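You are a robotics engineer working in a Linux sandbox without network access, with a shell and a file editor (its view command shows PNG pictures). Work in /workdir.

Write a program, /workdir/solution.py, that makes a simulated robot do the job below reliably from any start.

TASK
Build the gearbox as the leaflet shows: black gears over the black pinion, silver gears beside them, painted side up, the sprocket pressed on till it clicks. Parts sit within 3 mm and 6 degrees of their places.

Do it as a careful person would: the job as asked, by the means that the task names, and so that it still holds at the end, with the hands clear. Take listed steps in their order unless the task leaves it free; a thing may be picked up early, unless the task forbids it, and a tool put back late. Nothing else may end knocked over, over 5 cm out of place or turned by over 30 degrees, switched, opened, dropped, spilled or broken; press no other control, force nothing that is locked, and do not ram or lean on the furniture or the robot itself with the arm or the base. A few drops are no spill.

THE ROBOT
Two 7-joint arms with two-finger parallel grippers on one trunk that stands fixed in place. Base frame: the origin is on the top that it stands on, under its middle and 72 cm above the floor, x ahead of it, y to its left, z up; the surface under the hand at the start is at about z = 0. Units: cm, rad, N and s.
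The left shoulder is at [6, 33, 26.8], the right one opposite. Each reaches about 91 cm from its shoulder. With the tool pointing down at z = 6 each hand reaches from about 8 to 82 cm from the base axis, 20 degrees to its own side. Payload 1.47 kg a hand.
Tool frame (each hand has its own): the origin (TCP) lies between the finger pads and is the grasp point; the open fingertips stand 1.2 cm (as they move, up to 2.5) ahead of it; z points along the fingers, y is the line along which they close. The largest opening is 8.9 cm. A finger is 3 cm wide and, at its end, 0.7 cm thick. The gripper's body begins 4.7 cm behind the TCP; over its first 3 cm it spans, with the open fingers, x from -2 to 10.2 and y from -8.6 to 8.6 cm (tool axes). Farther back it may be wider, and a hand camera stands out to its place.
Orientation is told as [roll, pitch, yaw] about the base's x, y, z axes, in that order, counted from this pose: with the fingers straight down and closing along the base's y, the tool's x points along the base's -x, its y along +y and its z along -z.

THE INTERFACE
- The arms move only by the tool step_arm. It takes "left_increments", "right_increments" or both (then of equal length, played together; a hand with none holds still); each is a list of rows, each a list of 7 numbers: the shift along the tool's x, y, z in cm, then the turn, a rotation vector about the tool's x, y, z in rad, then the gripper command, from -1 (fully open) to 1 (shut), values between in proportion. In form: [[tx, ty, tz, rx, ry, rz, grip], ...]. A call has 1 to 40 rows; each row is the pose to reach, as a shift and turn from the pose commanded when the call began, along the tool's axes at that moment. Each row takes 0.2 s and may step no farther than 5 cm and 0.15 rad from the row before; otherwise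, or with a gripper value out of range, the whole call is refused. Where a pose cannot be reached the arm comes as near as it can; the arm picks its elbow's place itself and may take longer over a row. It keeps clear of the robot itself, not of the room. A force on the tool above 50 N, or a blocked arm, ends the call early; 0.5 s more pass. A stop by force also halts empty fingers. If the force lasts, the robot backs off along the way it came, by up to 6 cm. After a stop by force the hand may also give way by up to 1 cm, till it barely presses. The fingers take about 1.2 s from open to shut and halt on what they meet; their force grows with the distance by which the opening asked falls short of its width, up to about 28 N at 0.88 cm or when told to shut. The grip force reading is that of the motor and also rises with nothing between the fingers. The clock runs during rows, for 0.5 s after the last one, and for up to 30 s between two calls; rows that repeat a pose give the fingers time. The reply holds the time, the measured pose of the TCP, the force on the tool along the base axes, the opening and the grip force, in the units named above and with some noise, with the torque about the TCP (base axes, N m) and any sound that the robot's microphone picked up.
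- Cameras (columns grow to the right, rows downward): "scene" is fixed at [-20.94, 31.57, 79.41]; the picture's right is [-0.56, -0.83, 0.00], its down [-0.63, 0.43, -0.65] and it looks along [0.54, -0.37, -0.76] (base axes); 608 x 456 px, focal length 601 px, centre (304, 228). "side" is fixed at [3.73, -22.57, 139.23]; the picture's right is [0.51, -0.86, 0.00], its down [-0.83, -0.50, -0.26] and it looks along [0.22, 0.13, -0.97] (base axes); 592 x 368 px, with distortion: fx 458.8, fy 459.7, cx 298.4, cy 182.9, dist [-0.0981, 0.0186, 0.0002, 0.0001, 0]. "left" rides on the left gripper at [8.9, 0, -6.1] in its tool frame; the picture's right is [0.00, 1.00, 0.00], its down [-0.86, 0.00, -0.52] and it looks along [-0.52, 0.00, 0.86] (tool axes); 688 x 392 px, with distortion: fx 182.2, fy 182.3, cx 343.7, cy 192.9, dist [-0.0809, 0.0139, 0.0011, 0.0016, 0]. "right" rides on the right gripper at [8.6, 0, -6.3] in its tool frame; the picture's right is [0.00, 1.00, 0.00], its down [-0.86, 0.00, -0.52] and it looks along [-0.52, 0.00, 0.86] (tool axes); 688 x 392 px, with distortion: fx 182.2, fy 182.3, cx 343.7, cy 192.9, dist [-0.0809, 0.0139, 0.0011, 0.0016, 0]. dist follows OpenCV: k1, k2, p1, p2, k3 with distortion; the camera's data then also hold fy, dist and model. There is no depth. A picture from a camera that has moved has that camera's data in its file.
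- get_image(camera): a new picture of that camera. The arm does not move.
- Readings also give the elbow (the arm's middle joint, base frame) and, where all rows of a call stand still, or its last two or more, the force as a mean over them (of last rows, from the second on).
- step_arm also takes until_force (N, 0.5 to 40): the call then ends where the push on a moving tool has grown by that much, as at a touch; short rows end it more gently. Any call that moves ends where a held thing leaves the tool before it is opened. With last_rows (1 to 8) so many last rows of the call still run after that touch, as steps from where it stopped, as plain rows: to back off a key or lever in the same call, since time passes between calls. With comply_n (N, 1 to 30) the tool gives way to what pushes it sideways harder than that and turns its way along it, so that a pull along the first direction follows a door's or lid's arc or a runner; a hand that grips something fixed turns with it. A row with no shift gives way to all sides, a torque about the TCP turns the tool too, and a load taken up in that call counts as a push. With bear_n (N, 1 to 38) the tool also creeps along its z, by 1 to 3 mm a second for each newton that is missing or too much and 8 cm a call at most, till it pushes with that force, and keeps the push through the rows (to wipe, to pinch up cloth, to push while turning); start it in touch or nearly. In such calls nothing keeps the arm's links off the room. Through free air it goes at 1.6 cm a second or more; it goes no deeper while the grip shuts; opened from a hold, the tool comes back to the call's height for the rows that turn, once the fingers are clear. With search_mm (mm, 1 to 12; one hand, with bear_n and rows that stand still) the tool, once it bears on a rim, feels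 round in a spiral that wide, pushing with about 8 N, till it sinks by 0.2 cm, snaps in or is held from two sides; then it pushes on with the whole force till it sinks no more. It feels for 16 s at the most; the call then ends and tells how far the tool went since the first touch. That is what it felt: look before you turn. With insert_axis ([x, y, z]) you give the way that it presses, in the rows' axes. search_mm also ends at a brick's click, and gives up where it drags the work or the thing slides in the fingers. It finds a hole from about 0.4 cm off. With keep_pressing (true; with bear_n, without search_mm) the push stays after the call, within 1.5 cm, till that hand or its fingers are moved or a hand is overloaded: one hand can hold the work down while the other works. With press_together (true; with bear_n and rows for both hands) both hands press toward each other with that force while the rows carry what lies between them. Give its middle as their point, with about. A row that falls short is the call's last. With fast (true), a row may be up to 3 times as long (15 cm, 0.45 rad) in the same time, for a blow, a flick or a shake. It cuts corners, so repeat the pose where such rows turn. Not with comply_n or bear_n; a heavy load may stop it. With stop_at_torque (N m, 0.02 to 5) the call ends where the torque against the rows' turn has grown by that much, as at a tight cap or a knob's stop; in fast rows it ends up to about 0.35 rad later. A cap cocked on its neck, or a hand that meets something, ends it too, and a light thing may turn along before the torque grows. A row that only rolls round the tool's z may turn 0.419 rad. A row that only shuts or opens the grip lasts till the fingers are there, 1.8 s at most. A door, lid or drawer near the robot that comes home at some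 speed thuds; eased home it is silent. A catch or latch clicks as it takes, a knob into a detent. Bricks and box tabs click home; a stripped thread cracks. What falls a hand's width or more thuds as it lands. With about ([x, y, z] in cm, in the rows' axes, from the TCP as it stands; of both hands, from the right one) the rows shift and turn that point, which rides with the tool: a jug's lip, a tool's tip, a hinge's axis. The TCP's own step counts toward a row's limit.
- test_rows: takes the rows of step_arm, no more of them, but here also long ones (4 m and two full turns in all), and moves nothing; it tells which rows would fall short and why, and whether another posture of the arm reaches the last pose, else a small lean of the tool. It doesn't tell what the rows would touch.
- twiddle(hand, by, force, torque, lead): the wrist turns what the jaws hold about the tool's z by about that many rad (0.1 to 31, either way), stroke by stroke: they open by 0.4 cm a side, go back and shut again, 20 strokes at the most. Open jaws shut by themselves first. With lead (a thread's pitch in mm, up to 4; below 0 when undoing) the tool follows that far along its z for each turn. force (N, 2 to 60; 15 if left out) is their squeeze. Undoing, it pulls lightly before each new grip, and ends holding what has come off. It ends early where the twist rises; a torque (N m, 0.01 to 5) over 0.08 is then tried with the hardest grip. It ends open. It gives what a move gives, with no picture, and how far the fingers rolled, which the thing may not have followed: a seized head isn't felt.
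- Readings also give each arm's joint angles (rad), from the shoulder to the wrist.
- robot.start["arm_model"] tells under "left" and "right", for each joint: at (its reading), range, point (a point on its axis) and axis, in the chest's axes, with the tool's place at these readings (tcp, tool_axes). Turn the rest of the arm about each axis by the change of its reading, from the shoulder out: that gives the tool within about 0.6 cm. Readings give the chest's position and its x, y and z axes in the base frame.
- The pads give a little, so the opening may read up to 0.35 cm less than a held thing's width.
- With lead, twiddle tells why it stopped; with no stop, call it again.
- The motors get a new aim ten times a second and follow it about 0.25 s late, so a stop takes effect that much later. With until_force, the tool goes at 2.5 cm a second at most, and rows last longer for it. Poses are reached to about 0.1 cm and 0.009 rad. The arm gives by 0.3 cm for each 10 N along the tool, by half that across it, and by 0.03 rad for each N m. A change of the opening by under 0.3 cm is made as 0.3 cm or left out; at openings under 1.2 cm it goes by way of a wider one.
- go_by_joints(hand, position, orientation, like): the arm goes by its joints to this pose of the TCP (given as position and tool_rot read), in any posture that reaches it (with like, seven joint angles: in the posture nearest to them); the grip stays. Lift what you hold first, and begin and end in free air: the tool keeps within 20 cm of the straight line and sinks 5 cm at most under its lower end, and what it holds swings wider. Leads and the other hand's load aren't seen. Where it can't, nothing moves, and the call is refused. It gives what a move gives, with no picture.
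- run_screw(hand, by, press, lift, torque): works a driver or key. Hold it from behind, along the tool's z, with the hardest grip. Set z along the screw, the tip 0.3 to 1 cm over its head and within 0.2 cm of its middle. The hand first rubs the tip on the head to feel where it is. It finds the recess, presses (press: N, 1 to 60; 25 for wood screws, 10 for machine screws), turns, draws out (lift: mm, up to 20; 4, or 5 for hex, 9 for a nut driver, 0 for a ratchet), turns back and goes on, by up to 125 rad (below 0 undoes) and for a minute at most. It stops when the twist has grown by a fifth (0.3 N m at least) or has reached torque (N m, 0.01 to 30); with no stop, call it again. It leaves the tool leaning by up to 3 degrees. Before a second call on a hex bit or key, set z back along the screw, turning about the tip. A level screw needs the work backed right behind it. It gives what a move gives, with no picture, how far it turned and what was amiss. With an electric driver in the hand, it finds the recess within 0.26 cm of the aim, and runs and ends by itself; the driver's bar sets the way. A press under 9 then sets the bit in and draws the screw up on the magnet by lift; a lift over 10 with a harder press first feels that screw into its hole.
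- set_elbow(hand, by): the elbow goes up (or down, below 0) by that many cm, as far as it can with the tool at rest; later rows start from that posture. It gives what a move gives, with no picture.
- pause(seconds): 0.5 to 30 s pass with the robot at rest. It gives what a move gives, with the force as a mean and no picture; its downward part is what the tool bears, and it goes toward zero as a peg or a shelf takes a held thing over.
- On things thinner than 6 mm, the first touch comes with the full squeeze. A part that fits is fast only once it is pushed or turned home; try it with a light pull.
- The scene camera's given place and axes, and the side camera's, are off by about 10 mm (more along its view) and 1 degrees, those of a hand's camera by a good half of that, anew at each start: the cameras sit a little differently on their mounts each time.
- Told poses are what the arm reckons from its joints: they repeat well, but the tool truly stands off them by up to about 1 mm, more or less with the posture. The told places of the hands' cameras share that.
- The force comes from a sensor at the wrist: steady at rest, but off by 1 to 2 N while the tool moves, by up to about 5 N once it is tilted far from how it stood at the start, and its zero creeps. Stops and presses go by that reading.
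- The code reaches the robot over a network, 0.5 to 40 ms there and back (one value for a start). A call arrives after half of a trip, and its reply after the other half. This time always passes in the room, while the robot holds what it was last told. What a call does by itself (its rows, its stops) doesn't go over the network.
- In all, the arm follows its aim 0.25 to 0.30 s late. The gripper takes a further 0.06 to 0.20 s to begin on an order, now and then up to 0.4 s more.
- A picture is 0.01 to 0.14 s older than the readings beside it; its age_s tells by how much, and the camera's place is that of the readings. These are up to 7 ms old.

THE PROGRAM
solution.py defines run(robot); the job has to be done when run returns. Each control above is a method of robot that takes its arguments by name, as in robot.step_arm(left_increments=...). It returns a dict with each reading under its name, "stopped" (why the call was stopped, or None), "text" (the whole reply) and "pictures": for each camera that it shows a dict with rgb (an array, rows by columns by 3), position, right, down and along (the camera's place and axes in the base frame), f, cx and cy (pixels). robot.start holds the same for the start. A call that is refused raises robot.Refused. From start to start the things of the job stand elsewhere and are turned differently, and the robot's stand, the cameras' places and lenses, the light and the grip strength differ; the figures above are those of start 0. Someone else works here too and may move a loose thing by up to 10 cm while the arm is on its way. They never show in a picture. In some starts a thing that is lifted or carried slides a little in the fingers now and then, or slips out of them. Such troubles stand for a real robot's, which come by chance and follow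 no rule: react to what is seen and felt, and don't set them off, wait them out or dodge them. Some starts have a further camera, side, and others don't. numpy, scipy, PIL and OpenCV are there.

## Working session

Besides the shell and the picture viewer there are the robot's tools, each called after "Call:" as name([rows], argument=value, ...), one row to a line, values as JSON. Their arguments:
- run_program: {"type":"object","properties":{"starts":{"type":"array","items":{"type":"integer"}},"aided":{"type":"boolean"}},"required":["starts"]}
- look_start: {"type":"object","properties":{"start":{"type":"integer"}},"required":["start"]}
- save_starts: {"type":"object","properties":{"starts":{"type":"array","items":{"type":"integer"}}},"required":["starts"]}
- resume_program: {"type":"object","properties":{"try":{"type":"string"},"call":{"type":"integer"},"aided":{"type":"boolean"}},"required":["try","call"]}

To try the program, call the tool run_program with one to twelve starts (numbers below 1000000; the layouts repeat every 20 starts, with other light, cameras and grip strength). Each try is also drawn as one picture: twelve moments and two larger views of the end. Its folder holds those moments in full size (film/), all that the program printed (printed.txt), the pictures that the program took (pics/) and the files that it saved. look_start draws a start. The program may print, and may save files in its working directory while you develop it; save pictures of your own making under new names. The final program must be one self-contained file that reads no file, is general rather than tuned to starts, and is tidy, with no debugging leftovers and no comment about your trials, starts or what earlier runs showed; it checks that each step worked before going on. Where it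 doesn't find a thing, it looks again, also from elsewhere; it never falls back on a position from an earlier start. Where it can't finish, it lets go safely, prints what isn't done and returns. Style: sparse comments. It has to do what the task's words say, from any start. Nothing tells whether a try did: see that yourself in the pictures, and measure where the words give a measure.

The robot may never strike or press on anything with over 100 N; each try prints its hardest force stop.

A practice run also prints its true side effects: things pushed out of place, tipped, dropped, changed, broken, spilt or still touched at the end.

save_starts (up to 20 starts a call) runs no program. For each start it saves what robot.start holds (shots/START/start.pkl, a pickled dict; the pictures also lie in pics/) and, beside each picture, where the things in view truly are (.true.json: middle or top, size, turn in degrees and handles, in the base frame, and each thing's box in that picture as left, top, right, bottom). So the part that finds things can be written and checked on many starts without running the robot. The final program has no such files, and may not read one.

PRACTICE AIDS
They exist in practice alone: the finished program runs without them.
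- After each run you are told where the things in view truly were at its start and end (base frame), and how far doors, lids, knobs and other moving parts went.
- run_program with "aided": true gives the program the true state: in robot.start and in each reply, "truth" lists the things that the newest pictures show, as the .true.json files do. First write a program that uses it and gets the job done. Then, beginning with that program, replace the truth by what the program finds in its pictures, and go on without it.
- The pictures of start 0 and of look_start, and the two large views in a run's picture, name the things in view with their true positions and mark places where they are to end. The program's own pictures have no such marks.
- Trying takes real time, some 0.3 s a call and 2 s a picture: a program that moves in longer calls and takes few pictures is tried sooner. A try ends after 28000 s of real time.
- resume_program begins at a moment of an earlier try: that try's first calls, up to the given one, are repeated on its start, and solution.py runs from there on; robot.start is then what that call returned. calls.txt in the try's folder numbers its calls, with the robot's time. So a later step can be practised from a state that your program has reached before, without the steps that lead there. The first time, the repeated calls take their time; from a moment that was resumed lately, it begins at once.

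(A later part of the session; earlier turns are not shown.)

Call:
run_program(starts=[130,131,132,133,134,135,136,137,138,139], aided=false)

```text
start 130: the program ran to its end; ended at 1020 s after 620 calls; force stops 0; side effects: none; picture: runs/039_start130/film.png
truly, at the start (base frame, cm): pinion shaft middle [44.0, -5.0, 6.6], turned -90.0 degrees; plain shaft middle [44.0, -11.0, 7.3], turned -90.0 degrees; red ringed silver gear middle [15.2, 17.8, 0.7], turned 80.0 degrees; yellow ringed silver gear middle [31.2, 7.8, 2.2], turned 47.0 degrees; yellow ringed black gear middle [15.5, 9.5, 0.7], turned -45.0 degrees; blue ringed silver gear middle [32.6, 18.6, 2.2], turned 119.0 degrees; blue ringed black gear middle [30.2, -36.2, 2.2], turned 129.0 degrees; green ringed silver gear middle [33.8, -29.6, 2.2], turned 135.0 degrees; green ringed black gear middle [42.7, 11.0, 2.2], turned -90.0 degrees; bronze spacer middle [41.8, 16.5, 1.9], turned 5.0 degrees; dowel pin middle [24.0, -27.8, 3.0], turned -90.0 degrees; ball bearing middle [24.2, -35.7, 2.0], turned 71.0 degrees; bronze spacer middle [50.9, -3.1, 1.9], turned 139.0 degrees; dowel pin middle [24.0, -32.0, 3.0], turned -90.0 degrees; ball bearing middle [20.2, -29.3, 1.4], turned 91.0 degrees; shift drum middle [44.0, -17.5, 6.8], turned -90.0 degrees
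truly, at the end (base frame, cm): pinion shaft middle [28.6, -7.8, 7.2], turned -77.0 degrees; plain shaft middle [28.6, -12.0, 7.9], turned -73.0 degrees; red ringed silver gear middle [28.6, -12.0, 5.2], turned -11.0 degrees; yellow ringed silver gear middle [28.5, -12.0, 6.6], turned 33.0 degrees; yellow ringed black gear middle [28.5, -7.8, 6.6], turned -78.0 degrees; blue ringed silver gear middle [28.6, -12.0, 8.0], turned 105.0 degrees; blue ringed black gear middle [28.6, -7.9, 8.0], turned -155.0 degrees; green ringed silver gear middle [28.6, -12.0, 9.4], turned -129.0 degrees; green ringed black gear middle [28.6, -7.8, 9.4], turned -105.0 degrees; bronze spacer middle [28.6, -7.8, 10.5], turned 6.0 degrees; ball bearing middle [28.6, -7.8, 11.7], turned -108.0 degrees; bronze spacer middle [28.6, -12.0, 10.5], turned 73.0 degrees; dowel pin middle [28.5, -20.2, 11.0], turned -58.0 degrees; ball bearing middle [28.6, -12.0, 11.7], turned -104.0 degrees; shift drum middle [28.6, -17.0, 7.4], turned -90.0 degrees; bearing plate middle [28.6, -12.0, 11.4], turned -90.0 degrees
green silver gear: it is no longer where it was

start 131: the program ran to its end; ended at 904 s after 525 calls; force stops 0; side effects: none; picture: runs/039_start131/film.png
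truly, at the start (base frame, cm): pinion shaft middle [44.0, 10.0, 6.6], turned -90.0 degrees; plain shaft middle [44.0, 4.0, 7.3], turned -90.0 degrees; red ringed silver gear middle [19.6, 33.5, 1.7], turned 165.0 degrees; yellow ringed silver gear middle [33.5, 20.5, 2.2], turned -90.0 degrees; yellow ringed black gear middle [22.6, 18.2, 2.2], turned -81.0 degrees; blue ringed silver gear middle [36.0, 30.4, 2.2], turned 158.0 degrees; blue ringed black gear middle [28.2, -19.8, 2.2], turned -120.0 degrees; green ringed silver gear middle [36.3, -15.3, 2.2], turned -8.0 degrees; green ringed black gear middle [42.7, 26.0, 2.2], turned -90.0 degrees; bronze spacer middle [48.3, 15.0, 1.9], turned -140.0 degrees; dowel pin middle [24.0, -12.8, 3.0], turned -90.0 degrees; ball bearing middle [18.5, -22.4, 0.5], turned 67.0 degrees; bronze spacer middle [26.0, 29.3, 1.9], turned -32.0 degrees; dowel pin middle [24.0, -17.0, 3.0], turned -90.0 degrees; ball bearing middle [44.2, -7.7, 2.0], turned 109.0 degrees; shift drum middle [44.0, -2.5, 6.8], turned -90.0 degrees
truly, at the end (base frame, cm): pinion shaft middle [28.5, 7.2, 7.2], turned -90.0 degrees; plain shaft middle [28.5, 3.0, 7.9], turned -80.0 degrees; red ringed silver gear middle [28.5, 3.0, 5.2], turned 83.0 degrees; yellow ringed silver gear middle [28.5, 3.0, 6.6], turned -104.0 degrees; yellow ringed black gear middle [28.5, 7.2, 6.6], turned -110.0 degrees; blue ringed silver gear middle [28.5, 3.0, 8.0], turned 113.0 degrees; blue ringed black gear middle [28.5, 7.2, 8.0], turned 180.0 degrees; green ringed silver gear middle [28.5, 3.0, 9.4], turned 82.0 degrees; green ringed black gear middle [28.5, 7.2, 9.4], turned -120.0 degrees; bronze spacer middle [28.6, 7.2, 10.5], turned -110.0 degrees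; dowel pin middle [28.5, 11.2, 11.0], turned -105.0 degrees; ball bearing middle [28.5, 3.0, 11.7], turned -24.0 degrees; bronze spacer middle [28.5, 3.1, 10.5], turned -62.0 degrees; dowel pin middle [28.5, -5.2, 11.0], turned -105.0 degrees; ball bearing middle [28.5, 7.2, 11.7], turned 109.0 degrees; shift drum middle [28.5, -2.0, 7.4], turned -75.0 degrees

start 132: the program ran to its end; ended at 928 s after 563 calls; force stops 1, the hardest at 50 N; side effects: none; picture: runs/039_start132/film.png
truly, at the start (base frame, cm): pinion shaft middle [44.0, -5.0, 6.6], turned -90.0 degrees; plain shaft middle [44.0, -11.0, 7.3], turned -90.0 degrees; red ringed silver gear middle [16.6, 18.5, 0.7], turned -173.0 degrees; yellow ringed silver gear middle [33.8, 9.1, 2.2], turned 79.0 degrees; yellow ringed black gear middle [26.6, 4.0, 2.2], turned -27.0 degrees; blue ringed silver gear middle [31.0, 16.9, 2.2], turned -51.0 degrees; blue ringed black gear middle [32.5, -35.6, 2.2], turned -90.0 degrees; green ringed silver gear middle [33.9, -29.6, 2.2], turned -33.0 degrees; green ringed black gear middle [46.2, 10.9, 2.2], turned 152.0 degrees; bronze spacer middle [47.8, -2.9, 1.9], turned -76.0 degrees; dowel pin middle [24.0, -27.8, 3.0], turned -90.0 degrees; ball bearing middle [49.9, -20.1, 2.0], turned -115.0 degrees; bronze spacer middle [50.1, 17.7, 1.9], turned 155.0 degrees; dowel pin middle [24.0, -32.0, 3.0], turned -90.0 degrees; ball bearing middle [26.8, -47.8, 2.0], turned -143.0 degrees; shift drum middle [44.0, -17.5, 6.8], turned -90.0 degrees
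truly, at the end (base frame, cm): pinion shaft middle [28.6, -7.8, 7.2], turned -77.0 degrees; plain shaft middle [28.6, -12.0, 7.9], turned -76.0 degrees; red ringed silver gear middle [28.6, -12.0, 5.2], turned 96.0 degrees; yellow ringed silver gear middle [28.6, -12.0, 6.6], turned 64.0 degrees; yellow ringed black gear middle [28.6, -7.8, 6.6], turned -24.0 degrees; blue ringed silver gear middle [28.6, -12.0, 8.0], turned -66.0 degrees; blue ringed black gear middle [28.6, -7.8, 8.0], turned -45.0 degrees; green ringed silver gear middle [28.6, -12.0, 9.4], turned -18.0 degrees; green ringed black gear middle [28.6, -7.8, 9.4], turned 137.0 degrees; bronze spacer middle [28.6, -11.9, 10.5], turned -1.0 degrees; ball bearing middle [28.6, -12.0, 11.7], turned -175.0 degrees; bronze spacer middle [28.6, -7.7, 10.5], turned 94.0 degrees; dowel pin middle [28.5, -20.1, 11.0], turned -60.0 degrees; ball bearing middle [28.6, -7.8, 11.7], turned -143.0 degrees; shift drum middle [28.6, -17.0, 7.4], turned -90.0 degrees; bearing plate middle [28.6, -11.9, 11.4], turned -90.0 degrees
bearing: the right arm was stopped: stopped in row 16 (right hand): the force on the tool passed its limit at 50 N (the readings are from after the stop); the commanded pose is now the measured one

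start 133: the program ran to its end; ended at 950 s after 549 calls; force stops 0; side effects: none; picture: runs/039_start133/film.png
truly, at the start (base frame, cm): pinion shaft middle [44.0, 5.0, 6.6], turned -90.0 degrees; plain shaft middle [44.0, -1.0, 7.3], turned -90.0 degrees; red ringed silver gear middle [18.7, 28.8, 1.5], turned 79.0 degrees; yellow ringed silver gear middle [28.4, 16.7, 2.2], turned -149.0 degrees; yellow ringed black gear middle [16.4, 13.9, 0.7], turned 16.0 degrees; blue ringed silver gear middle [31.6, 27.8, 2.2], turned 17.0 degrees; blue ringed black gear middle [32.5, -25.6, 2.2], turned -90.0 degrees; green ringed silver gear middle [33.4, -17.6, 2.2], turned -146.0 degrees; green ringed black gear middle [40.5, 21.9, 2.2], turned -93.0 degrees; bronze spacer middle [44.7, 15.4, 1.9], turned 123.0 degrees; dowel pin middle [24.0, -17.8, 3.0], turned -90.0 degrees; ball bearing middle [20.5, -28.3, 1.6], turned -23.0 degrees; bronze spacer middle [47.8, 27.1, 1.9], turned -100.0 degrees; dowel pin middle [24.0, -22.0, 3.0], turned -90.0 degrees; ball bearing middle [22.3, -35.3, 2.0], turned -36.0 degrees; shift drum middle [44.0, -7.5, 6.8], turned -90.0 degrees
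truly, at the end (base frame, cm): pinion shaft middle [28.5, 2.2, 7.2], turned -90.0 degrees; plain shaft middle [28.5, -2.0, 7.9], turned -91.0 degrees; red ringed silver gear middle [28.5, -2.0, 5.2], turned -34.0 degrees; yellow ringed silver gear middle [28.5, -2.1, 6.6], turned -166.0 degrees; yellow ringed black gear middle [28.5, 2.2, 6.6], turned -56.0 degrees; blue ringed silver gear middle [28.5, -2.0, 8.0], turned -13.0 degrees; blue ringed black gear middle [28.5, 2.2, 8.0], turned -59.0 degrees; green ringed silver gear middle [28.5, -2.0, 9.4], turned -161.0 degrees; green ringed black gear middle [28.6, 2.2, 9.4], turned -124.0 degrees; bronze spacer middle [28.5, 2.2, 10.5], turned 93.0 degrees; dowel pin middle [28.5, 6.2, 11.0], turned -59.0 degrees; ball bearing middle [28.5, -2.1, 11.7], turned 124.0 degrees; bronze spacer middle [28.5, -2.1, 10.5], turned -116.0 degrees; dowel pin middle [28.5, -10.2, 11.0], turned -58.0 degrees; ball bearing middle [28.5, 2.2, 11.7], turned -6.0 degrees; shift drum middle [28.5, -7.0, 7.4], turned -90.0 degrees

start 134: the program ran to its end; ended at 966 s after 584 calls; force stops 0; side effects: none; picture: runs/039_start134/film.png
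truly, at the start (base frame, cm): pinion shaft middle [44.0, 5.0, 6.6], turned -90.0 degrees; plain shaft middle [44.0, -1.0, 7.3], turned -90.0 degrees; red ringed silver gear middle [27.4, 27.3, 2.2], turned 114.0 degrees; yellow ringed silver gear middle [35.6, 16.3, 2.2], turned -7.0 degrees; yellow ringed black gear middle [18.4, 8.8, 0.7], turned -6.0 degrees; blue ringed silver gear middle [34.5, 24.5, 2.2], turned -90.0 degrees; blue ringed black gear middle [29.1, -25.0, 2.2], turned -88.0 degrees; green ringed silver gear middle [28.9, -17.9, 2.2], turned 62.0 degrees; green ringed black gear middle [42.7, 23.5, 2.2], turned -22.0 degrees; bronze spacer middle [53.0, -2.4, 1.1], turned -90.0 degrees; dowel pin middle [24.0, -17.8, 3.0], turned -90.0 degrees; ball bearing middle [20.3, -27.4, 1.4], turned 16.0 degrees; bronze spacer middle [42.0, 31.9, 1.9], turned 89.0 degrees; dowel pin middle [24.0, -22.0, 3.0], turned -90.0 degrees; ball bearing middle [39.8, -12.7, 2.0], turned -6.0 degrees; shift drum middle [44.0, -7.5, 6.8], turned -90.0 degrees
truly, at the end (base frame, cm): pinion shaft middle [28.5, 2.2, 7.2], turned -90.0 degrees; plain shaft middle [28.5, -2.0, 7.9], turned -86.0 degrees; red ringed silver gear middle [28.5, -2.0, 5.2], turned 81.0 degrees; yellow ringed silver gear middle [28.5, -2.0, 6.6], turned -23.0 degrees; yellow ringed black gear middle [28.6, 2.2, 6.6], turned -104.0 degrees; blue ringed silver gear middle [28.6, -2.0, 8.0], turned -123.0 degrees; blue ringed black gear middle [28.5, 2.1, 8.0], turned -133.0 degrees; green ringed silver gear middle [28.6, -2.0, 9.4], turned 1.0 degrees; green ringed black gear middle [28.6, 2.2, 9.4], turned -39.0 degrees; bronze spacer middle [28.5, -2.0, 10.5], turned 153.0 degrees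; ball bearing middle [28.5, -2.0, 11.7], turned 147.0 degrees; bronze spacer middle [28.6, 2.2, 10.5], turned 59.0 degrees; dowel pin middle [28.5, -10.2, 11.0], turned -60.0 degrees; ball bearing middle [28.5, 2.2, 11.7], turned 75.0 degrees; shift drum middle [28.5, -7.0, 7.4], turned -91.0 degrees; bearing plate middle [28.5, -2.0, 11.4], turned -90.0 degrees
green black gear: it slipped out of the fingers
green black gear: it slipped out of the fingers

start 135: the program ran to its end; ended at 1403 s after 801 calls; force stops 0; side effects: none; picture: runs/039_start135/film.png
truly, at the start (base frame, cm): pinion shaft middle [44.0, -5.0, 6.6], turned -90.0 degrees; plain shaft middle [44.0, -11.0, 7.3], turned -90.0 degrees; red ringed silver gear middle [18.0, 22.8, 0.7], turned -56.0 degrees; yellow ringed silver gear middle [33.5, 5.5, 2.2], turned -90.0 degrees; yellow ringed black gear middle [14.8, -1.5, 0.7], turned 72.0 degrees; blue ringed silver gear middle [26.6, 7.5, 2.2], turned -115.0 degrees; blue ringed black gear middle [35.4, -34.1, 2.2], turned -32.0 degrees; green ringed silver gear middle [30.4, -27.7, 2.2], turned 95.0 degrees; green ringed black gear middle [42.7, 11.0, 2.2], turned -90.0 degrees; bronze spacer middle [52.8, -3.4, 1.1], turned 88.0 degrees; dowel pin middle [24.0, -27.8, 3.0], turned -90.0 degrees; ball bearing middle [50.1, -22.9, 2.0], turned -141.0 degrees; bronze spacer middle [15.1, 14.7, 0.4], turned -145.0 degrees; dowel pin middle [24.0, -32.0, 3.0], turned -90.0 degrees; ball bearing middle [21.0, -47.7, 1.5], turned -1.0 degrees; shift drum middle [44.0, -17.5, 6.8], turned -90.0 degrees
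truly, at the end (base frame, cm): pinion shaft middle [28.5, -7.8, 7.2], turned -76.0 degrees; plain shaft middle [28.5, -12.0, 7.9], turned -75.0 degrees; red ringed silver gear middle [28.5, -12.0, 5.2], turned -146.0 degrees; yellow ringed silver gear middle [28.5, -12.0, 6.6], turned -103.0 degrees; yellow ringed black gear middle [28.5, -7.7, 6.6], turned 145.0 degrees; blue ringed silver gear middle [28.5, -12.0, 8.0], turned -130.0 degrees; blue ringed black gear middle [28.5, -7.7, 8.0], turned 28.0 degrees; green ringed silver gear middle [28.5, -12.0, 9.4], turned -84.0 degrees; green ringed black gear middle [28.5, -7.7, 9.4], turned -90.0 degrees; ball bearing middle [28.5, -7.8, 11.7], turned 159.0 degrees; dowel pin middle [28.5, -20.1, 11.0], turned -57.0 degrees; ball bearing middle [28.5, -12.0, 11.7], turned 62.0 degrees; shift drum middle [28.5, -17.0, 7.4], turned -90.0 degrees; bearing plate middle [28.5, -12.0, 11.4], turned -90.0 degrees; drive sprocket middle [28.5, -12.0, 12.7], turned 165.0 degrees; cover bolt middle [51.2, 65.0, 19.6], turned -69.0 degrees
bearing: it is not found
bearing: it is not found
bearing: it is not found

start 136: the program ran to its end; ended at 1116 s after 652 calls; force stops 0; side effects: none; picture: runs/039_start136/film.png
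truly, at the start (base frame, cm): pinion shaft middle [44.0, 5.0, 6.6], turned -90.0 degrees; plain shaft middle [44.0, -1.0, 7.3], turned -90.0 degrees; red ringed silver gear middle [25.0, 23.3, 2.2], turned 117.0 degrees; yellow ringed silver gear middle [33.5, 15.5, 2.2], turned -90.0 degrees; yellow ringed black gear middle [20.2, 14.6, 1.6], turned 161.0 degrees; blue ringed silver gear middle [34.2, 22.4, 2.2], turned 46.0 degrees; blue ringed black gear middle [36.7, -24.2, 2.2], turned -79.0 degrees; green ringed silver gear middle [29.2, -21.8, 2.2], turned -104.0 degrees; green ringed black gear middle [50.4, 19.3, 2.2], turned 121.0 degrees; bronze spacer middle [41.4, 24.4, 1.9], turned -111.0 degrees; dowel pin middle [24.0, -17.8, 3.0], turned -90.0 degrees; ball bearing middle [23.0, -29.4, 2.0], turned 112.0 degrees; bronze spacer middle [45.4, 10.4, 1.9], turned 54.0 degrees; dowel pin middle [24.0, -22.0, 3.0], turned -90.0 degrees; ball bearing middle [23.3, -40.5, 0.5], turned -149.0 degrees; shift drum middle [44.0, -7.5, 6.8], turned -90.0 degrees
truly, at the end (base frame, cm): pinion shaft middle [28.5, 2.2, 7.2], turned -89.0 degrees; plain shaft middle [28.5, -2.0, 7.9], turned -89.0 degrees; red ringed silver gear middle [28.5, -2.0, 5.2], turned 84.0 degrees; yellow ringed silver gear middle [28.5, -2.0, 6.6], turned -102.0 degrees; yellow ringed black gear middle [28.5, 2.2, 6.6], turned 33.0 degrees; blue ringed silver gear middle [28.5, -2.1, 8.0], turned 15.0 degrees; blue ringed black gear middle [28.5, 2.2, 8.0], turned -5.0 degrees; green ringed silver gear middle [28.5, -2.1, 9.4], turned -14.0 degrees; green ringed black gear middle [28.5, 2.1, 9.4], turned -55.0 degrees; bronze spacer middle [28.5, 2.2, 10.5], turned -141.0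 degrees; dowel pin middle [28.5, 6.2, 11.0], turned -75.0 degrees; ball bearing middle [28.5, 2.2, 11.7], turned 142.0 degrees; bronze spacer middle [28.5, -2.0, 10.5], turned 57.0 degrees; dowel pin middle [28.5, -10.2, 11.0], turned -59.0 degrees; ball bearing middle [28.5, -2.0, 11.7], turned -134.0 degrees; shift drum middle [28.5, -7.0, 7.4], turned -90.0 degrees
yellow black gear: it slipped out of the fingers
yellow black gear: it is not seen in its seat
green black gear: it slipped out of the fingers
green black gear: it is no longer where it was

start 137: the program ran to its end; ended at 892 s after 516 calls; force stops 0; side effects: none; picture: runs/039_start137/film.png
truly, at the start (base frame, cm): pinion shaft middle [44.0, 5.0, 6.6], turned -90.0 degrees; plain shaft middle [44.0, -1.0, 7.3], turned -90.0 degrees; red ringed silver gear middle [24.9, 24.9, 2.2], turned -95.0 degrees; yellow ringed silver gear middle [27.4, 15.7, 2.2], turned -126.0 degrees; yellow ringed black gear middle [15.0, 10.4, 0.7], turned 13.0 degrees; blue ringed silver gear middle [36.4, 24.2, 2.2], turned 10.0 degrees; blue ringed black gear middle [32.5, -25.6, 2.2], turned -90.0 degrees; green ringed silver gear middle [28.3, -19.3, 2.2], turned 167.0 degrees; green ringed black gear middle [42.7, 21.0, 2.2], turned -90.0 degrees; bronze spacer middle [48.0, 7.7, 1.9], turned 10.0 degrees; dowel pin middle [24.0, -17.8, 3.0], turned -90.0 degrees; ball bearing middle [49.3, -27.1, 2.0], turned 64.0 degrees; bronze spacer middle [18.5, 21.4, 0.4], turned -11.0 degrees; dowel pin middle [24.0, -22.0, 3.0], turned -90.0 degrees; ball bearing middle [39.4, -12.8, 2.0], turned 36.0 degrees; shift drum middle [44.0, -7.5, 6.8], turned -90.0 degrees
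truly, at the end (base frame, cm): pinion shaft middle [28.5, 2.2, 7.2], turned -90.0 degrees; plain shaft middle [28.4, -2.0, 7.9], turned -78.0 degrees; red ringed silver gear middle [28.5, -2.0, 5.2], turned -138.0 degrees; yellow ringed silver gear middle [28.4, -2.0, 6.6], turned -140.0 degrees; yellow ringed black gear middle [28.4, 2.2, 6.6], turned -26.0 degrees; blue ringed silver gear middle [28.5, -2.0, 8.0], turned -19.0 degrees; blue ringed black gear middle [28.4, 2.2, 8.0], turned -59.0 degrees; green ringed silver gear middle [28.5, -2.0, 9.4], turned -102.0 degrees; green ringed black gear middle [28.5, 2.2, 9.4], turned -120.0 degrees; bronze spacer middle [28.5, 2.2, 10.5], turned 70.0 degrees; dowel pin middle [28.4, 6.2, 11.0], turned -74.0 degrees; ball bearing middle [28.4, 2.2, 11.7], turned 19.0 degrees; bronze spacer middle [28.5, -2.0, 10.5], turned 78.0 degrees; dowel pin middle [28.5, -10.2, 11.0], turned -59.0 degrees; ball bearing middle [28.5, -2.0, 11.7], turned 170.0 degrees; shift drum middle [28.5, -7.0, 7.4], turned -90.0 degrees

start 138: the program ran to its end; ended at 991 s after 572 calls; force stops 0; side effects: none; picture: runs/039_start138/film.png
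truly, at the start (base frame, cm): pinion shaft middle [44.0, 15.0, 6.6], turned -90.0 degrees; plain shaft middle [44.0, 9.0, 7.3], turned -90.0 degrees; red ringed silver gear middle [17.3, 37.9, 0.7], turned 80.0 degrees; yellow ringed silver gear middle [33.5, 25.5, 2.2], turned -90.0 degrees; yellow ringed black gear middle [18.3, 16.6, 0.7], turned 72.0 degrees; blue ringed silver gear middle [32.7, 37.2, 2.2], turned -104.0 degrees; blue ringed black gear middle [35.2, -19.4, 2.2], turned -175.0 degrees; green ringed silver gear middle [36.4, -10.1, 2.2], turned 162.0 degrees; green ringed black gear middle [43.9, 27.4, 2.2], turned -99.0 degrees; bronze spacer middle [50.5, 10.7, 1.9], turned 108.0 degrees; dowel pin middle [24.0, -7.8, 3.0], turned -90.0 degrees; ball bearing middle [26.9, -16.7, 2.0], turned 142.0 degrees; bronze spacer middle [38.2, 3.9, 1.9], turned 6.0 degrees; dowel pin middle [24.0, -12.0, 3.0], turned -90.0 degrees; ball bearing middle [28.8, -8.6, 2.0], turned 114.0 degrees; shift drum middle [44.0, 2.5, 6.8], turned -90.0 degrees
truly, at the end (base frame, cm): pinion shaft middle [28.5, 12.2, 7.2], turned -90.0 degrees; plain shaft middle [28.5, 8.0, 7.9], turned -90.0 degrees; red ringed silver gear middle [28.5, 8.0, 5.2], turned -27.0 degrees; yellow ringed silver gear middle [28.5, 8.0, 6.6], turned -103.0 degrees; yellow ringed black gear middle [28.5, 12.2, 6.6], turned -29.0 degrees; blue ringed silver gear middle [28.5, 8.0, 8.0], turned -164.0 degrees; blue ringed black gear middle [28.5, 12.2, 8.0], turned 154.0 degrees; green ringed silver gear middle [28.6, 8.0, 9.4], turned 87.0 degrees; green ringed black gear middle [28.5, 12.2, 9.4], turned -145.0 degrees; bronze spacer middle [28.5, 12.1, 10.5], turned 33.0 degrees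; dowel pin middle [24.0, -7.8, 3.0], turned -90.0 degrees; ball bearing middle [26.9, -16.7, 2.0], turned 142.0 degrees; bronze spacer middle [37.8, 3.4, 1.9], turned 24.0 degrees; dowel pin middle [24.0, -12.0, 3.0], turned -90.0 degrees; ball bearing middle [28.8, -8.6, 2.0], turned 114.0 degrees; shift drum middle [44.0, 2.5, 6.8], turned -90.0 degrees
spacer: the fingers did not close on it as they should
spacer: the fingers met something beside it
spacer: the fingers met something beside it
spacer: the fingers met something beside it
spacer: the fingers met something beside it
spacer: the fingers met something beside it
spacer: the fingers met something beside it
spacer: the fingers met something beside it
spacer: the fingers met something beside it
spacer: the fingers met something beside it
Stopped: the spacer could not be fitted. Not done: spacer, dowel, dowel, shift drum, bridge, bearing, bearing, sprocket

start 139: the program ran to its end; ended at 1031 s after 614 calls; force stops 0; side effects: none; picture: runs/039_start139/film.png
truly, at the start (base frame, cm): pinion shaft middle [44.0, 0.0, 6.6], turned -90.0 degrees; plain shaft middle [44.0, -6.0, 7.3], turned -90.0 degrees; red ringed silver gear middle [15.5, 25.7, 0.7], turned -74.0 degrees; yellow ringed silver gear middle [27.1, 9.6, 2.2], turned 100.0 degrees; yellow ringed black gear middle [14.8, 11.6, 0.7], turned -76.0 degrees; blue ringed silver gear middle [26.8, 16.0, 2.2], turned 86.0 degrees; blue ringed black gear middle [35.2, -31.9, 2.2], turned 70.0 degrees; green ringed silver gear middle [30.2, -25.2, 2.2], turned 72.0 degrees; green ringed black gear middle [44.0, 20.3, 2.2], turned 101.0 degrees; bronze spacer middle [47.1, 8.3, 1.9], turned -100.0 degrees; dowel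 pin middle [24.0, -22.8, 3.0], turned -90.0 degrees; ball bearing middle [21.9, -31.2, 2.0], turned 59.0 degrees; bronze spacer middle [51.2, -3.7, 1.9], turned 114.0 degrees; dowel pin middle [24.0, -27.0, 3.0], turned -90.0 degrees; ball bearing middle [23.8, -39.9, 2.0], turned -36.0 degrees; shift drum middle [44.0, -12.5, 6.8], turned -90.0 degrees
truly, at the end (base frame, cm): pinion shaft middle [28.6, -2.8, 7.2], turned -90.0 degrees; plain shaft middle [28.6, -7.0, 7.9], turned -76.0 degrees; red ringed silver gear middle [28.6, -7.0, 5.2], turned -165.0 degrees; yellow ringed silver gear middle [28.6, -7.0, 6.6], turned 101.0 degrees; yellow ringed black gear middle [28.6, -2.8, 6.6], turned -135.0 degrees; blue ringed silver gear middle [28.6, -7.0, 8.0], turned 72.0 degrees; blue ringed black gear middle [28.6, -2.8, 8.0], turned 115.0 degrees; green ringed silver gear middle [28.6, -7.0, 9.4], turned 146.0 degrees; green ringed black gear middle [28.6, -2.8, 9.4], turned 101.0 degrees; bronze spacer middle [28.6, -2.8, 10.5], turned -100.0 degrees; dowel pin middle [28.6, 1.2, 11.0], turned -73.0 degrees; ball bearing middle [28.6, -7.0, 11.7], turned 168.0 degrees; bronze spacer middle [28.6, -7.0, 10.5], turned 51.0 degrees; dowel pin middle [28.6, -15.2, 11.0], turned -58.0 degrees; ball bearing middle [28.6, -2.8, 11.7], turned 56.0 degrees; shift drum middle [28.6, -12.0, 7.4], turned -92.0 degrees
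bearing: it slipped out of the fingers
```

```bash
cd /workdir && ls runs/039_start138 && ls runs/039_start138/pics | tail -70 | tr '\n' ' '; wc -l runs/039_start138/calls.txt; cat tmp/seq.py; sed -n 1,5p runs/039_start138/calls.txt | cut -c1-200
```

```text
calls.txt
film
film.png
pics
printed.txt
solution.py
498_left.json 498_left.png 501_left.json 501_left.png 504_left.json 504_left.png 511_right.json 511_right.png 520_left.json 520_left.png 522_left.json 522_left.png 524_left.json 524_left.png 526_left.json 526_left.png 528_left.json 528_left.png 530_left.json 530_left.png 532_left.json 532_left.png 534_left.json 534_left.png 536_left.json 536_left.png 538_left.json 538_left.png 540_left.json 540_left.png 546_right.json 546_right.png 548_right.json 548_right.png 550_right.json 550_right.png 552_right.json 552_right.png 554_right.json 554_right.png 556_right.json 556_right.png 558_right.json 558_right.png 560_right.json 560_right.png 562_right.json 562_right.png 564_right.json 564_right.png 566_right.json 566_right.png 574_left.json 574_left.png 584_left.json 584_left.png 588_left.json 588_left.png 591_left.json 591_left.png 597_right.json 597_right.png 603_right.json 603_right.png 607_right.json 607_right.png 610_right.json 610_right.png 620_left.json 620_left.png 572 runs/039_start138/calls.txt
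from endm import *
d=sys.argv[1]; F=pics('runs/'+d)[int(sys.argv[2]):int(sys.argv[3])]
T=[]
for f in F:
    im=cv2.resize(cv2.imread(f)[60:300,214:474],None,fx=1.0,fy=1.0); cv2.putText(im,f.split('/')[-1][:5],(3,18),0,0.6,(0,0,255),2); T.append(im)
while len(T)%6: T.append(T[0]*0)
cv2.imwrite('tmp/o.png',np.vstack([np.hstack(T[i:i+6]) for i in range(0,len(T),6)]))
1 1.0 s step_arm
2 5.6 s step_arm
3 7.6 s step_arm
4 7.6 s get_image
5 10.8 s step_arm
```

```bash
cd /workdir && cat src/e_find.py src/d_match.py
```

```text
# ---------------------------------------------------------------- finding things

BOARD_TOP, RACK_FLOOR, CASE_FLOOR, BLOCK_TOP, CASE_RIM = 1.5, 1.9, 2.3, 2.7, 4.1
# The slender parts, with the heights at which they show best from above.
RACKED = {"pinion shaft": (3.3, 9.4), "plain shaft": (2.0, 10.8), "shift drum": (7.8,), "dowel": (2.2,)}
SHAFTS = ("pinion shaft", "plain shaft", "shift drum")
TWO_SIDED = ("spacer", "bearing", "dowel")


class Thing:
    def __init__(self, name, pose, score=0.0):
        self.name, self.shape, self.pose, self.score = name, SHAPES[name], pose, score

    @property
    def middle(self):
        return self.pose[0] + self.pose[1][:, 2] * self.shape.height / 2

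    @property
    def points(self):
        return self.pose[0] + self.shape.points @ self.pose[1].T

    @property
    def tilt(self):
        return np.arccos(np.clip(self.pose[1][2, 2], -1, 1))


class Plan:
    """The views laid onto a level plane and blended, the steepest counting most."""
    PER_CM = 5

    def __init__(self, views, low, high, z):
        self.grid = plan_grid(low, high, self.PER_CM, z)
        self.origin = np.array([0, 0, 1e4])
        total, weight = np.zeros(self.grid.shape, np.float32), np.zeros(self.grid.shape[:2], np.float32)
        for view in views:
            first = np.maximum(np.int32((view.origin[:2] - low - 24) * self.PER_CM), 0)
            last = np.maximum(np.int32((view.origin[:2] - low + 24) * self.PER_CM), 0)
            window = np.s_[first[0]:last[0], first[1]:last[1]]
            if self.grid[window].size:
                colours, seen = view.sample(view.rgb, self.grid[window])
                share = seen * np.maximum(-unit(self.grid[window] - view.origin)[..., 2] - 0.55, 0) ** 4
                total[window] += colours * view.gain * share[..., None]
                weight[window] += share
        self.seen = np.float32(weight > 1e-4)
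        self.taken = np.zeros_like(weight)
        self.colours = total / (weight[..., None] + 1e-9)
        self.picture = detail(self.colours @ TONES, self.seen, 1.2 * self.PER_CM) * self.seen[..., None]

    def project(self, points):
        return points[:, 1::-1] * self.PER_CM

    def likeness(self, shape, axes):
        """How alike the plan is to the shape from above, with the shape's middle at each cell."""
        foot = -axes[:, 2] * shape.height / 2
        half = int((abs(foot + shape.points @ axes.T)[:, :2].max() + 1.5) * self.PER_CM)
        labels = np.zeros((4 * (2 * half + 1),) * 2, np.uint8)
        for polygon, label in shape.outlines(self, (foot, axes)):
            cv2.fillConvexPoly(labels, np.int32(((polygon + half + 0.5) * 4 - 0.5).round()), label)
        drawing = cv2.resize(PALETTE[labels] @ TONES, None, fx=0.25, fy=0.25, interpolation=cv2.INTER_AREA)
        weights = np.float32(ndimage.binary_dilation(labels[2::4, 2::4], iterations=3))
        drawing = detail(cv2.GaussianBlur(drawing, (0, 0), 0.8), np.ones_like(weights), 1.2 * self.PER_CM)
        alike = likeness(cv2.copyMakeBorder(self.picture, *[half] * 4, cv2.BORDER_CONSTANT), drawing, weights)
        return alike - self.taken

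    def peaks(self, values, count):
        """Places (x, y) of the highest peaks, and their values."""
        rows, columns = np.nonzero(values == ndimage.maximum_filter(values, 2 * self.PER_CM + 1))
        best = np.argsort(-values[rows, columns])[:count]
        return list(zip(self.grid[rows[best], columns[best], :2], values[rows[best], columns[best]]))

    def take(self, thing):
        if thing.name not in ("case", "bridge"):
            self.taken[np.linalg.norm(self.grid[..., :2] - thing.middle[:2], axis=2) < thing.shape.radius] = 1


class Board:
    """The wooden board that the work stands on."""

    def __init__(self, plan):
        green, blue = plan.colours[..., 1], plan.colours[..., 2]
        wood = ndimage.binary_opening((green - blue > 0.175 * green) & (green > 70), iterations=3)
        regions, _ = ndimage.label(wood)
        region = ndimage.binary_fill_holes(regions == np.bincount(regions[wood]).argmax())
        core = cv2.morphologyEx(np.uint8(region), cv2.MORPH_OPEN, np.ones((31, 31)))
        middle, size, angle = cv2.minAreaRect(np.float32(plan.grid[core > 0][:, :2]))
        self.middle, self.half, self.axes = np.r_[middle, 0], np.array(size) / 2 + 0.1, turn(np.radians(angle) * UP)

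    def outside(self, points):
        """How far points lie beyond the board's edge (below 0 on it)."""
        return (abs((points - self.middle) @ self.axes)[..., :2] - self.half).max(-1)

    def ground(self, points):
        return np.where(self.outside(points) < -0.35, BOARD_TOP, 0.0)


def tipped(tilt, bearing):
    return turn(tilt * heading(bearing + np.pi / 2))


def verify(name, views, pose, reach=0.6, rise=0.0, anywhere=False):
    """The best match of a shape near a pose."""
    thing = Thing(name, pose)
    shifts = lattice(span(reach, 0.15), span(reach, 0.15), span(rise, 0.3))
    scores = scan(thing.shape, views if anywhere else best_views(views, thing.shape, pose, 4), pose, shifts)
    return Thing(name, (pose[0] + shifts[scores.argmax()], pose[1]), scores.max())


def loose_fit(thing, views):
    """Fits a part's place and tilt."""
    name, shape, (place, axes) = thing.name, thing.shape, thing.pose
    for _ in range(2):
        place, axes = refine(shape, views, (place, axes), np.eye(3), np.linalg.svd(axes[None, :, 2])[2][1:])[0]
    if name in TWO_SIDED and axes[2, 2] < 0:
        place, axes = place + axes[:, 2] * shape.height, axes * [1, -1, -1]
    return verify(name, views, (place, axes), 0.0)


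def level_off(thing, views):
    """A disc or a dowel that nearly stands or lies level is taken to rest so on what is under it."""
    shape, axis, dowel = thing.shape, thing.pose[1][:, 2], thing.name == "dowel"
    if dowel and thing.tilt > 0.8:
        tilt, half, turns, levels = np.pi / 2, shape.radius, [UP], (CASE_FLOOR, BLOCK_TOP)
    else:
        tilt, half, turns, levels = np.pi * (thing.tilt > 1), shape.height / 2, [], () if dowel else (CASE_FLOOR,)
    z = min((level + half for level in (0.0, BOARD_TOP, *levels)), key=lambda z: abs(z - thing.middle[2]))
    if abs(thing.tilt - tilt) > (0.4 if dowel else 0.2) or abs(z - thing.middle[2]) > (0.35 if dowel else 0.25):
        return thing
    axes = tipped(tilt, np.arctan2(axis[1], axis[0]))
    place = np.r_[thing.middle[:2], z] - axes[:, 2] * shape.height / 2
    return verify(thing.name, views, refine(shape, views, (place, axes), np.eye(3)[:2], turns)[0], 0.0)


def polish(thing, views):
    """Fits a pose closely."""
    name, shape = thing.name, thing.shape
    views = best_views(views, shape, thing.pose, 5)
    if name in ("case", "bridge"):
        pose = refine(SHAPES["lugs"] if name == "case" else shape, views, thing.pose, np.eye(3), [UP])[0]
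        return verify(name, views, pose, 0.0)
    if name in RACKED and thing.tilt < 0.01:
        upright = verify(name, views, refine(shape, views, thing.pose, np.eye(3)[:2])[0], 0.0)
        leaning = level_off(loose_fit(upright, views), views) if name == "dowel" else upright
        return leaning if leaning.tilt > 0.2 and leaning.score > upright.score + 0.04 else upright
    thing = loose_fit(thing, views)
    if name not in SHAFTS:
        thing = level_off(thing, views)
    if name in RACKED:
        # An edge or a handle looks like a lying shaft, but does so all along its length.
        if scan(shape, views, thing.pose, np.outer([-1.6, 1.6], thing.pose[1][:, 2])).max() > thing.score - 0.11:
            thing.score = min(thing.score, 0.25)
    return thing


def turned_round(thing, views):
    """Sightings of a lying shaft with its ends swapped."""
    place, axes = thing.pose
    return [polish(Thing(thing.name, (place + (thing.shape.height + slide) * axes[:, 2], axes * [1, -1, -1])), views)
            for slide in (-1.2, 0.0, 1.2)]


def sure_score(name):
    return 0.68 if name.endswith("gear") or name in ("bearing", "dowel") else 0.55 if name == "spacer" else 0.45


def distinct(sightings):
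    """The sightings, the best first, without those that repeat a better one."""
    kept = []
    for thing in sorted(sightings, key=lambda thing: -thing.score):
        if not any(thing.name == other.name and np.linalg.norm(thing.middle - other.middle) < 0.5
                   and thing.pose[1][:, 2] @ other.pose[1][:, 2] > 0.98 for other in kept):
            kept.append(thing)
    return kept


class Finder:
    """Looks for parts within a rectangle of the table."""

    def __init__(self, views, low, high, room=None, known=(), racks=(), earlier=()):
        self.views, self.earlier, self.low, self.high = views, earlier, np.array(low), np.array(high)
        self.plans, self.room, self.known, self.racks, self.hints = {}, room, list(known), racks, []
        self.board = room.board if room else Board(self.plan(BOARD_TOP))
        self.levels = (0.0, BOARD_TOP) + ((2.4, 3.7) if room else ())

    def plan(self, z, earlier=False):
        key = round(z * 2) / 2, earlier
        if key not in self.plans:
            self.plans[key] = Plan(self.earlier if earlier else self.views, self.low, self.high, key[0])
        for thing in self.known:
            self.plans[key].take(thing)
        return self.plans[key]

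    def weigh(self, thing):
        """Much looks like a fallen shaft or dowel, but only the real one was not there before."""
        if self.earlier and thing.name in RACKED and thing.tilt > 0.8:
            thing.score *= 1.25 - max(verify(thing.name, self.earlier, thing.pose, 0.3).score, 0)
        return thing

    def oblong(self, name, foot):
        """Sightings of the case or the bridge, level at any turn."""
        shape, found = SHAPES[name], []
        plan = self.plan(foot + shape.height - 0.1)
        for angle in np.radians(np.arange(0, 360, 10)):
            found += [(value, place, angle) for place, value in plan.peaks(plan.likeness(shape, turn(angle * UP)), 1)]
        found.sort(key=lambda entry: -entry[0])
        return [verify(name, self.views, (np.r_[place, foot], turn((angle + more) * UP)))
                for _, place, angle in found[:3] for more in span(0.08, 0.04)]

    def upright(self, name):
        """Sightings of a part that stands on the table, on the board or in a rack."""
        if name in ("case", "bridge"):
            return self.oblong(name, BOARD_TOP + (0.8 if name == "bridge" else 0))
        shape, feet = SHAPES[name], []
        if name in RACKED:
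            for plan in (self.plan(RACK_FLOOR + height) for height in RACKED[name]):
                for place, _ in plan.peaks(plan.likeness(shape, np.eye(3)), 30):
                    racked = not self.room or any(np.linalg.norm(place - rack) < 1.2 for rack in self.racks)
                    feet.append(np.r_[place, RACK_FLOOR if racked else BOARD_TOP])
        else:
            for level in self.levels:
                plan = self.plan(level + min(shape.height, 1.05))
                feet += [np.r_[place, level] for place, _ in plan.peaks(plan.likeness(shape, np.eye(3)), 4)]
        return [verify(name, self.views, (foot, np.eye(3))) for foot in feet]

    def askew(self, name):
        """Sightings of a part that leans, lies, stands on its rim or is upside down."""
        if name in ("case", "bridge"):
            return []
        shape, found = SHAPES[name], []
        tilts = [(68, 24), (90, 24), (112, 24)] if name in RACKED else [(25, 6), (50, 10), (80, 12)]
        if name not in RACKED and name not in TWO_SIDED:
            tilts += [(130, 8), (180, 1)]
        for tilt, count in tilts:
            for bearing in np.arange(count) * 2 * np.pi / count:
                axes = tipped(np.radians(tilt), bearing)
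                foot = -(shape.points @ axes[2]).min()
                for level in self.levels:
                    z = level + foot + axes[2, 2] * shape.height / 2 + 0.3
                    alike = self.plan(z).likeness(shape, axes)
                    if self.earlier and name in RACKED:
                        alike -= ndimage.maximum_filter(self.plan(z, True).likeness(shape, axes), 7).clip(0)
                    found += [Thing(name, (np.r_[place - axes[:2, 2] * shape.height / 2, level + foot], axes), value)
                              for place, value in self.plan(z).peaks(alike, 5)]
        found = distinct(thing for thing in found if self.apart(thing) and self.rests(thing, 0.9))
        return [self.weigh(verify(name, self.views, thing.pose, 0.9, 0.3)) for thing in found[:60]]

    def rests(self, thing, slack):
        """Whether a thing lies on something, and neither floats nor sinks into the table or the board."""
        points = thing.points
        if thing.name in ("case", "bridge") or thing.name in RACKED and thing.tilt < 0.01:
            return self.board.outside(thing.middle) < 0
        if (points[:, 2] - self.board.ground(points)).min() < -slack:
            return False
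        if self.room:
            return self.room.gaps(points[None], (1,))[0][0] < slack
        return (points[:, 2] - BOARD_TOP * (self.board.outside(points) < 0.2)).min() < slack

    def apart(self, thing):
        small = [other for other in self.known if not {other.name, thing.name} & {"case", "bridge"}]
        return all(np.linalg.norm(thing.middle - other.middle) > 0.7 * (thing.shape.radius + other.shape.radius)
                   for other in small)

    def find(self, names):
        """As many of the named things as can be found, the clearest sightings first; doubtful ones become hints."""
        wanted, found, sightings = list(names), [], []
        for search, leniency in ((self.upright, 0.0), (self.askew, 0.1)):
            for name in sorted(set(wanted)):
                fresh = distinct(thing for thing in search(name) if thing.score > 0.25 and self.apart(thing))
                count = wanted.count(name) * (6 if leniency else 1) + ("gear" in name)
                fresh = distinct(self.weigh(polish(thing, self.views)) for thing in fresh[:count])
                sightings += fresh
                if fresh and leniency and name in SHAFTS:
                    sightings += map(self.weigh, turned_round(fresh[0], self.views))
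            sightings = distinct(thing for thing in sightings if self.rests(thing, 0.35))
            for thing in sightings:
                # Out of its rack, a slender part may as well be lying.
                early = not leniency and thing.name in RACKED and thing.pose[0][2] < RACK_FLOOR - 0.1
                if (thing.name in wanted and thing.score > sure_score(thing.name) - leniency and not early
                        and self.apart(thing)):
                    wanted.remove(thing.name)
                    found.append(thing)
                    self.known.append(thing)
        self.hints = [thing for thing in sightings if thing.name in wanted and self.apart(thing)]
        return found

# ---------------------------------------------------------------- matching shapes to pictures

# Brightness counts for less than hue, as metal may glare or go dark.
TONES = np.float32([[0.15, 1, 0.5], [0.15, -1, 0.5], [0.15, 0, -1]])


def wood_gain(views):
    """Channel gains that give the board its usual colour."""
    pixels = []
    for view in views:
        colours, seen = view.sample(view.rgb, plan_grid(view.tcp[:2] - 15, view.tcp[:2] + 15, 2, 1.5))
        pixels.append(colours[seen] + 1.0)
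    pixels = np.concatenate(pixels)
    blueness = pixels[:, 2] / pixels[:, 1]
    return np.float32(PALETTE[0] / np.median(pixels[blueness < np.quantile(blueness, 0.45)], 0))


def detail(image, weights, width):
    """An image less its local mean."""
    mean = cv2.GaussianBlur(image * weights[..., None], (0, 0), width)
    return image - mean / (cv2.GaussianBlur(weights, (0, 0), width)[..., None] + 1e-6)


def likeness(picture, drawing, weights):
    """For each place of a drawing in a picture, how alike they are (1 at best)."""
    drawing = drawing * weights[..., None]
    energy = cv2.matchTemplate((picture ** 2).sum(2), weights, cv2.TM_CCORR)
    return 2 * cv2.matchTemplate(picture, drawing, cv2.TM_CCORR) / (energy + (drawing ** 2).sum() + 1)


class Patch:
    """The piece of a view round a shape's pose, where drawings of the shape are compared with it."""

    def __init__(self, view, shape, pose, slack):
        self.view, self.shape = view, shape
        corners = view.project(pose[0] + shape.points @ pose[1].T)
        self.scale = view.focal[0] / max((pose[0] - view.origin) @ view.axes[:, 2], 5.0)
        self.pad = int(self.scale * (slack + 0.6)) + 2
        size = np.array(view.free.shape[::-1])
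        self.low = np.clip(np.int32(corners.min(0)) - self.pad, 0, size)
        self.high = np.clip(np.int32(corners.max(0)) + self.pad + 1, 0, size)
        window = np.s_[self.low[1]:self.high[1], self.low[0]:self.high[0]]
        self.colours = view.rgb[window] * view.gain
        self.free = np.float32(view.free[window])
        self.usable = self.free.sum() > 60 and min(self.free.shape) > 8

    def labels(self, pose, fine):
        image = np.zeros(fine * np.array(self.free.shape), np.uint8)
        for polygon, label in self.shape.outlines(self.view, pose):
            corners = ((polygon.reshape(-1, 2) - self.low + 0.5) * fine - 0.5) * 16
            cv2.fillConvexPoly(image, np.int32(corners.round()), label, cv2.LINE_8, 4)
        return image

    def shrink(self, image, blur):
        return cv2.GaussianBlur(cv2.resize(image, self.free.shape[::-1], interpolation=cv2.INTER_AREA), (0, 0), blur)

    def draw(self, labels, palette, blur=0.7):
        return self.shrink(np.take(palette, labels, axis=0), blur)

    def region(self, labels):
        """Weights: the shape and a rim round it, as far as the fingers leave them in sight."""
        inside = np.uint8(cv2.resize(np.uint8(labels > 0) * 255, self.free.shape[::-1],
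                                     interpolation=cv2.INTER_AREA) < 128)
        return self.free * (cv2.distanceTransform(inside, cv2.DIST_L2, 3) <= self.shape.rim * self.scale)

    def detail(self, image, weights):
        return detail(image, weights, max(2.5, 0.9 * self.scale))

    def likeness(self, pose):
        """The likeness for each shift of the drawing by up to pad pixels."""
        labels = self.labels(pose, 2)
        weights = self.region(labels)
        if weights.sum() < 20:
            return None
        bare = self.shrink(np.float32(labels == 0), 0.7)
        around = self.free * (bare > 0.99) + 1e-3
        ground = self.colours - detail(self.colours, around, max(2.5, 1.2 * self.scale))
        drawing = self.draw(labels, PALETTE) + bare[..., None] * (ground - PALETTE[0])
        drawing = self.detail(drawing @ TONES, np.ones_like(weights))
        picture = self.detail(self.colours @ TONES, self.free) * self.free[..., None]
        picture = cv2.copyMakeBorder(picture, *[self.pad] * 4, cv2.BORDER_CONSTANT)
        rows, columns = np.nonzero(weights)
        r0, r1, c0, c1 = rows.min(), rows.max() + 1, columns.min(), columns.max() + 1
        return likeness(picture[r0:r1 + 2 * self.pad, c0:c1 + 2 * self.pad], drawing[r0:r1, c0:c1],
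                        weights[r0:r1, c0:c1])

    def linearise(self, pose, nudged, blur):
        """Normal equations for the nudges, with the colours fitted anew; also the share explained."""
        labels = self.labels(pose, 4)
        weights = self.region(labels)
        inside = weights > 0
        if inside.sum() < 20:
            return None
        used = np.flatnonzero(np.bincount(labels.ravel()))
        covers = np.stack([self.shrink(np.float32(labels == k), np.hypot(blur, 0.6)) for k in used], -1)
        picture = cv2.GaussianBlur(self.colours, (0, 0), blur) @ TONES
        expected = PALETTE[used] @ TONES
        basis = covers[inside]
        palette = np.zeros_like(PALETTE)
        palette[used] = expected + np.linalg.solve(basis.T @ basis + 0.5 * np.eye(len(used)),
                                                   basis.T @ (picture[inside] - basis @ expected))
        drawing = np.float32(covers @ palette[used])
        error = self.detail(picture - drawing, weights)[inside]
        size = (error ** 2).sum(1)
        noise = np.median(size) + 4
        trust = np.repeat(1 / (1 + size / (4 * noise)), 3) / noise
        slopes = np.stack([self.detail(self.draw(self.labels(other, 4), palette, np.hypot(blur, 0.6)) - drawing,
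                                       weights)[inside].ravel() for other in nudged] or [0 * trust], 1)
        explained = 1 - size.sum() / ((self.detail(picture, weights)[inside] ** 2).sum() + 4 * len(size))
        return slopes.T @ (slopes * trust[:, None]), slopes.T @ (trust * error.ravel()), explained


def clarity(view, shape, pose):
    """How well a view shows a shape: from above, and a disc also from before its face."""
    sight = unit(view.origin - pose[0] - pose[1][:, 2] * shape.height / 2)
    facing = sight @ pose[1][:, 2] * (1 if pose[1][2, 2] > 0 else -1)
    return max(sight[2], 0.05) * (max(facing, -0.5 * facing, 0.1) if shape.height < 2 else 1)


def best_views(views, shape, pose, count):
    """The views that show a shape best."""
    ranked, middle = [], pose[0] + pose[1][:, 2] * shape.height / 2
    for view in views:
        column, row = np.int32(view.project(middle))
        if 8 <= row < view.free.shape[0] and 8 <= column < view.free.shape[1] - 8 and view.free[row, column]:
            ranked.append((np.linalg.norm(middle - view.origin) / clarity(view, shape, pose), view))
    return [view for _, view in sorted(ranked, key=lambda pair: pair[0])[:count]]


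def scan(shape, views, pose, shifts):
    """How alike the views are to the shape at each shift (n x 3) of a pose."""
    middle = pose[0] + pose[1] @ shape.points.mean(0)
    total, weight = np.zeros(len(shifts)), 1e-9
    for view in views:
        patch = Patch(view, shape, pose, 1.2 * np.linalg.norm(shifts, axis=1).max())
        alike = patch.likeness(pose) if patch.usable else None
        if alike is not None:
            moved = view.project(middle + shifts) - view.project(middle) + patch.pad
            share = clarity(view, shape, pose) ** 2
            total += share * ndimage.map_coordinates(alike, moved.T[::-1], order=1)
            weight += share
    return total / weight


def lattice(*axes):
    return np.stack(np.meshgrid(*axes, indexing="ij"), -1).reshape(-1, len(axes)).astype(float)


def span(half, step):
    return np.arange(-half, half + 1e-6, step)


def refine(shape, views, pose, shifts=(), turns=(), blurs=(1.5, 1.0, 0.6, 0.5, 0.5)):
    """Adjusts a pose along the given directions and about the given axes; returns it with the share explained."""
    patches = [patch for patch in (Patch(view, shape, pose, 0.6) for view in views) if patch.usable]
    middle = shape.points.mean(0)
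    lever = max(shape.radius, shape.height / 2)
    moves = np.array([np.r_[0.05 * unit(np.array(d, float)), 0, 0, 0] for d in shifts]
                     + [np.r_[0, 0, 0, 0.06 / lever * unit(np.array(a, float))] for a in turns]).reshape(-1, 6)

    def moved(change):
        axes = turn(change[3:]) @ pose[1]
        return pose[0] + change[:3] + (pose[1] - axes) @ middle, axes

    terms = []
    for i, blur in enumerate(blurs):
        sign = (-1) ** i
        terms = [patch.linearise(pose, [moved(sign * move) for move in moves], blur) for patch in patches]
        terms = [term for term in terms if term is not None]
        if not terms:
            return pose, 0.0
        if len(moves):
            step = np.linalg.solve(sum(t[0] for t in terms) + 0.05 * np.eye(len(moves)), sum(t[1] for t in terms))
            step *= 1.3 / max(1.0, abs(step).max() / 5)
            pose = moved(sign * step @ moves)
    return pose, float(np.mean([t[2] for t in terms]))
```

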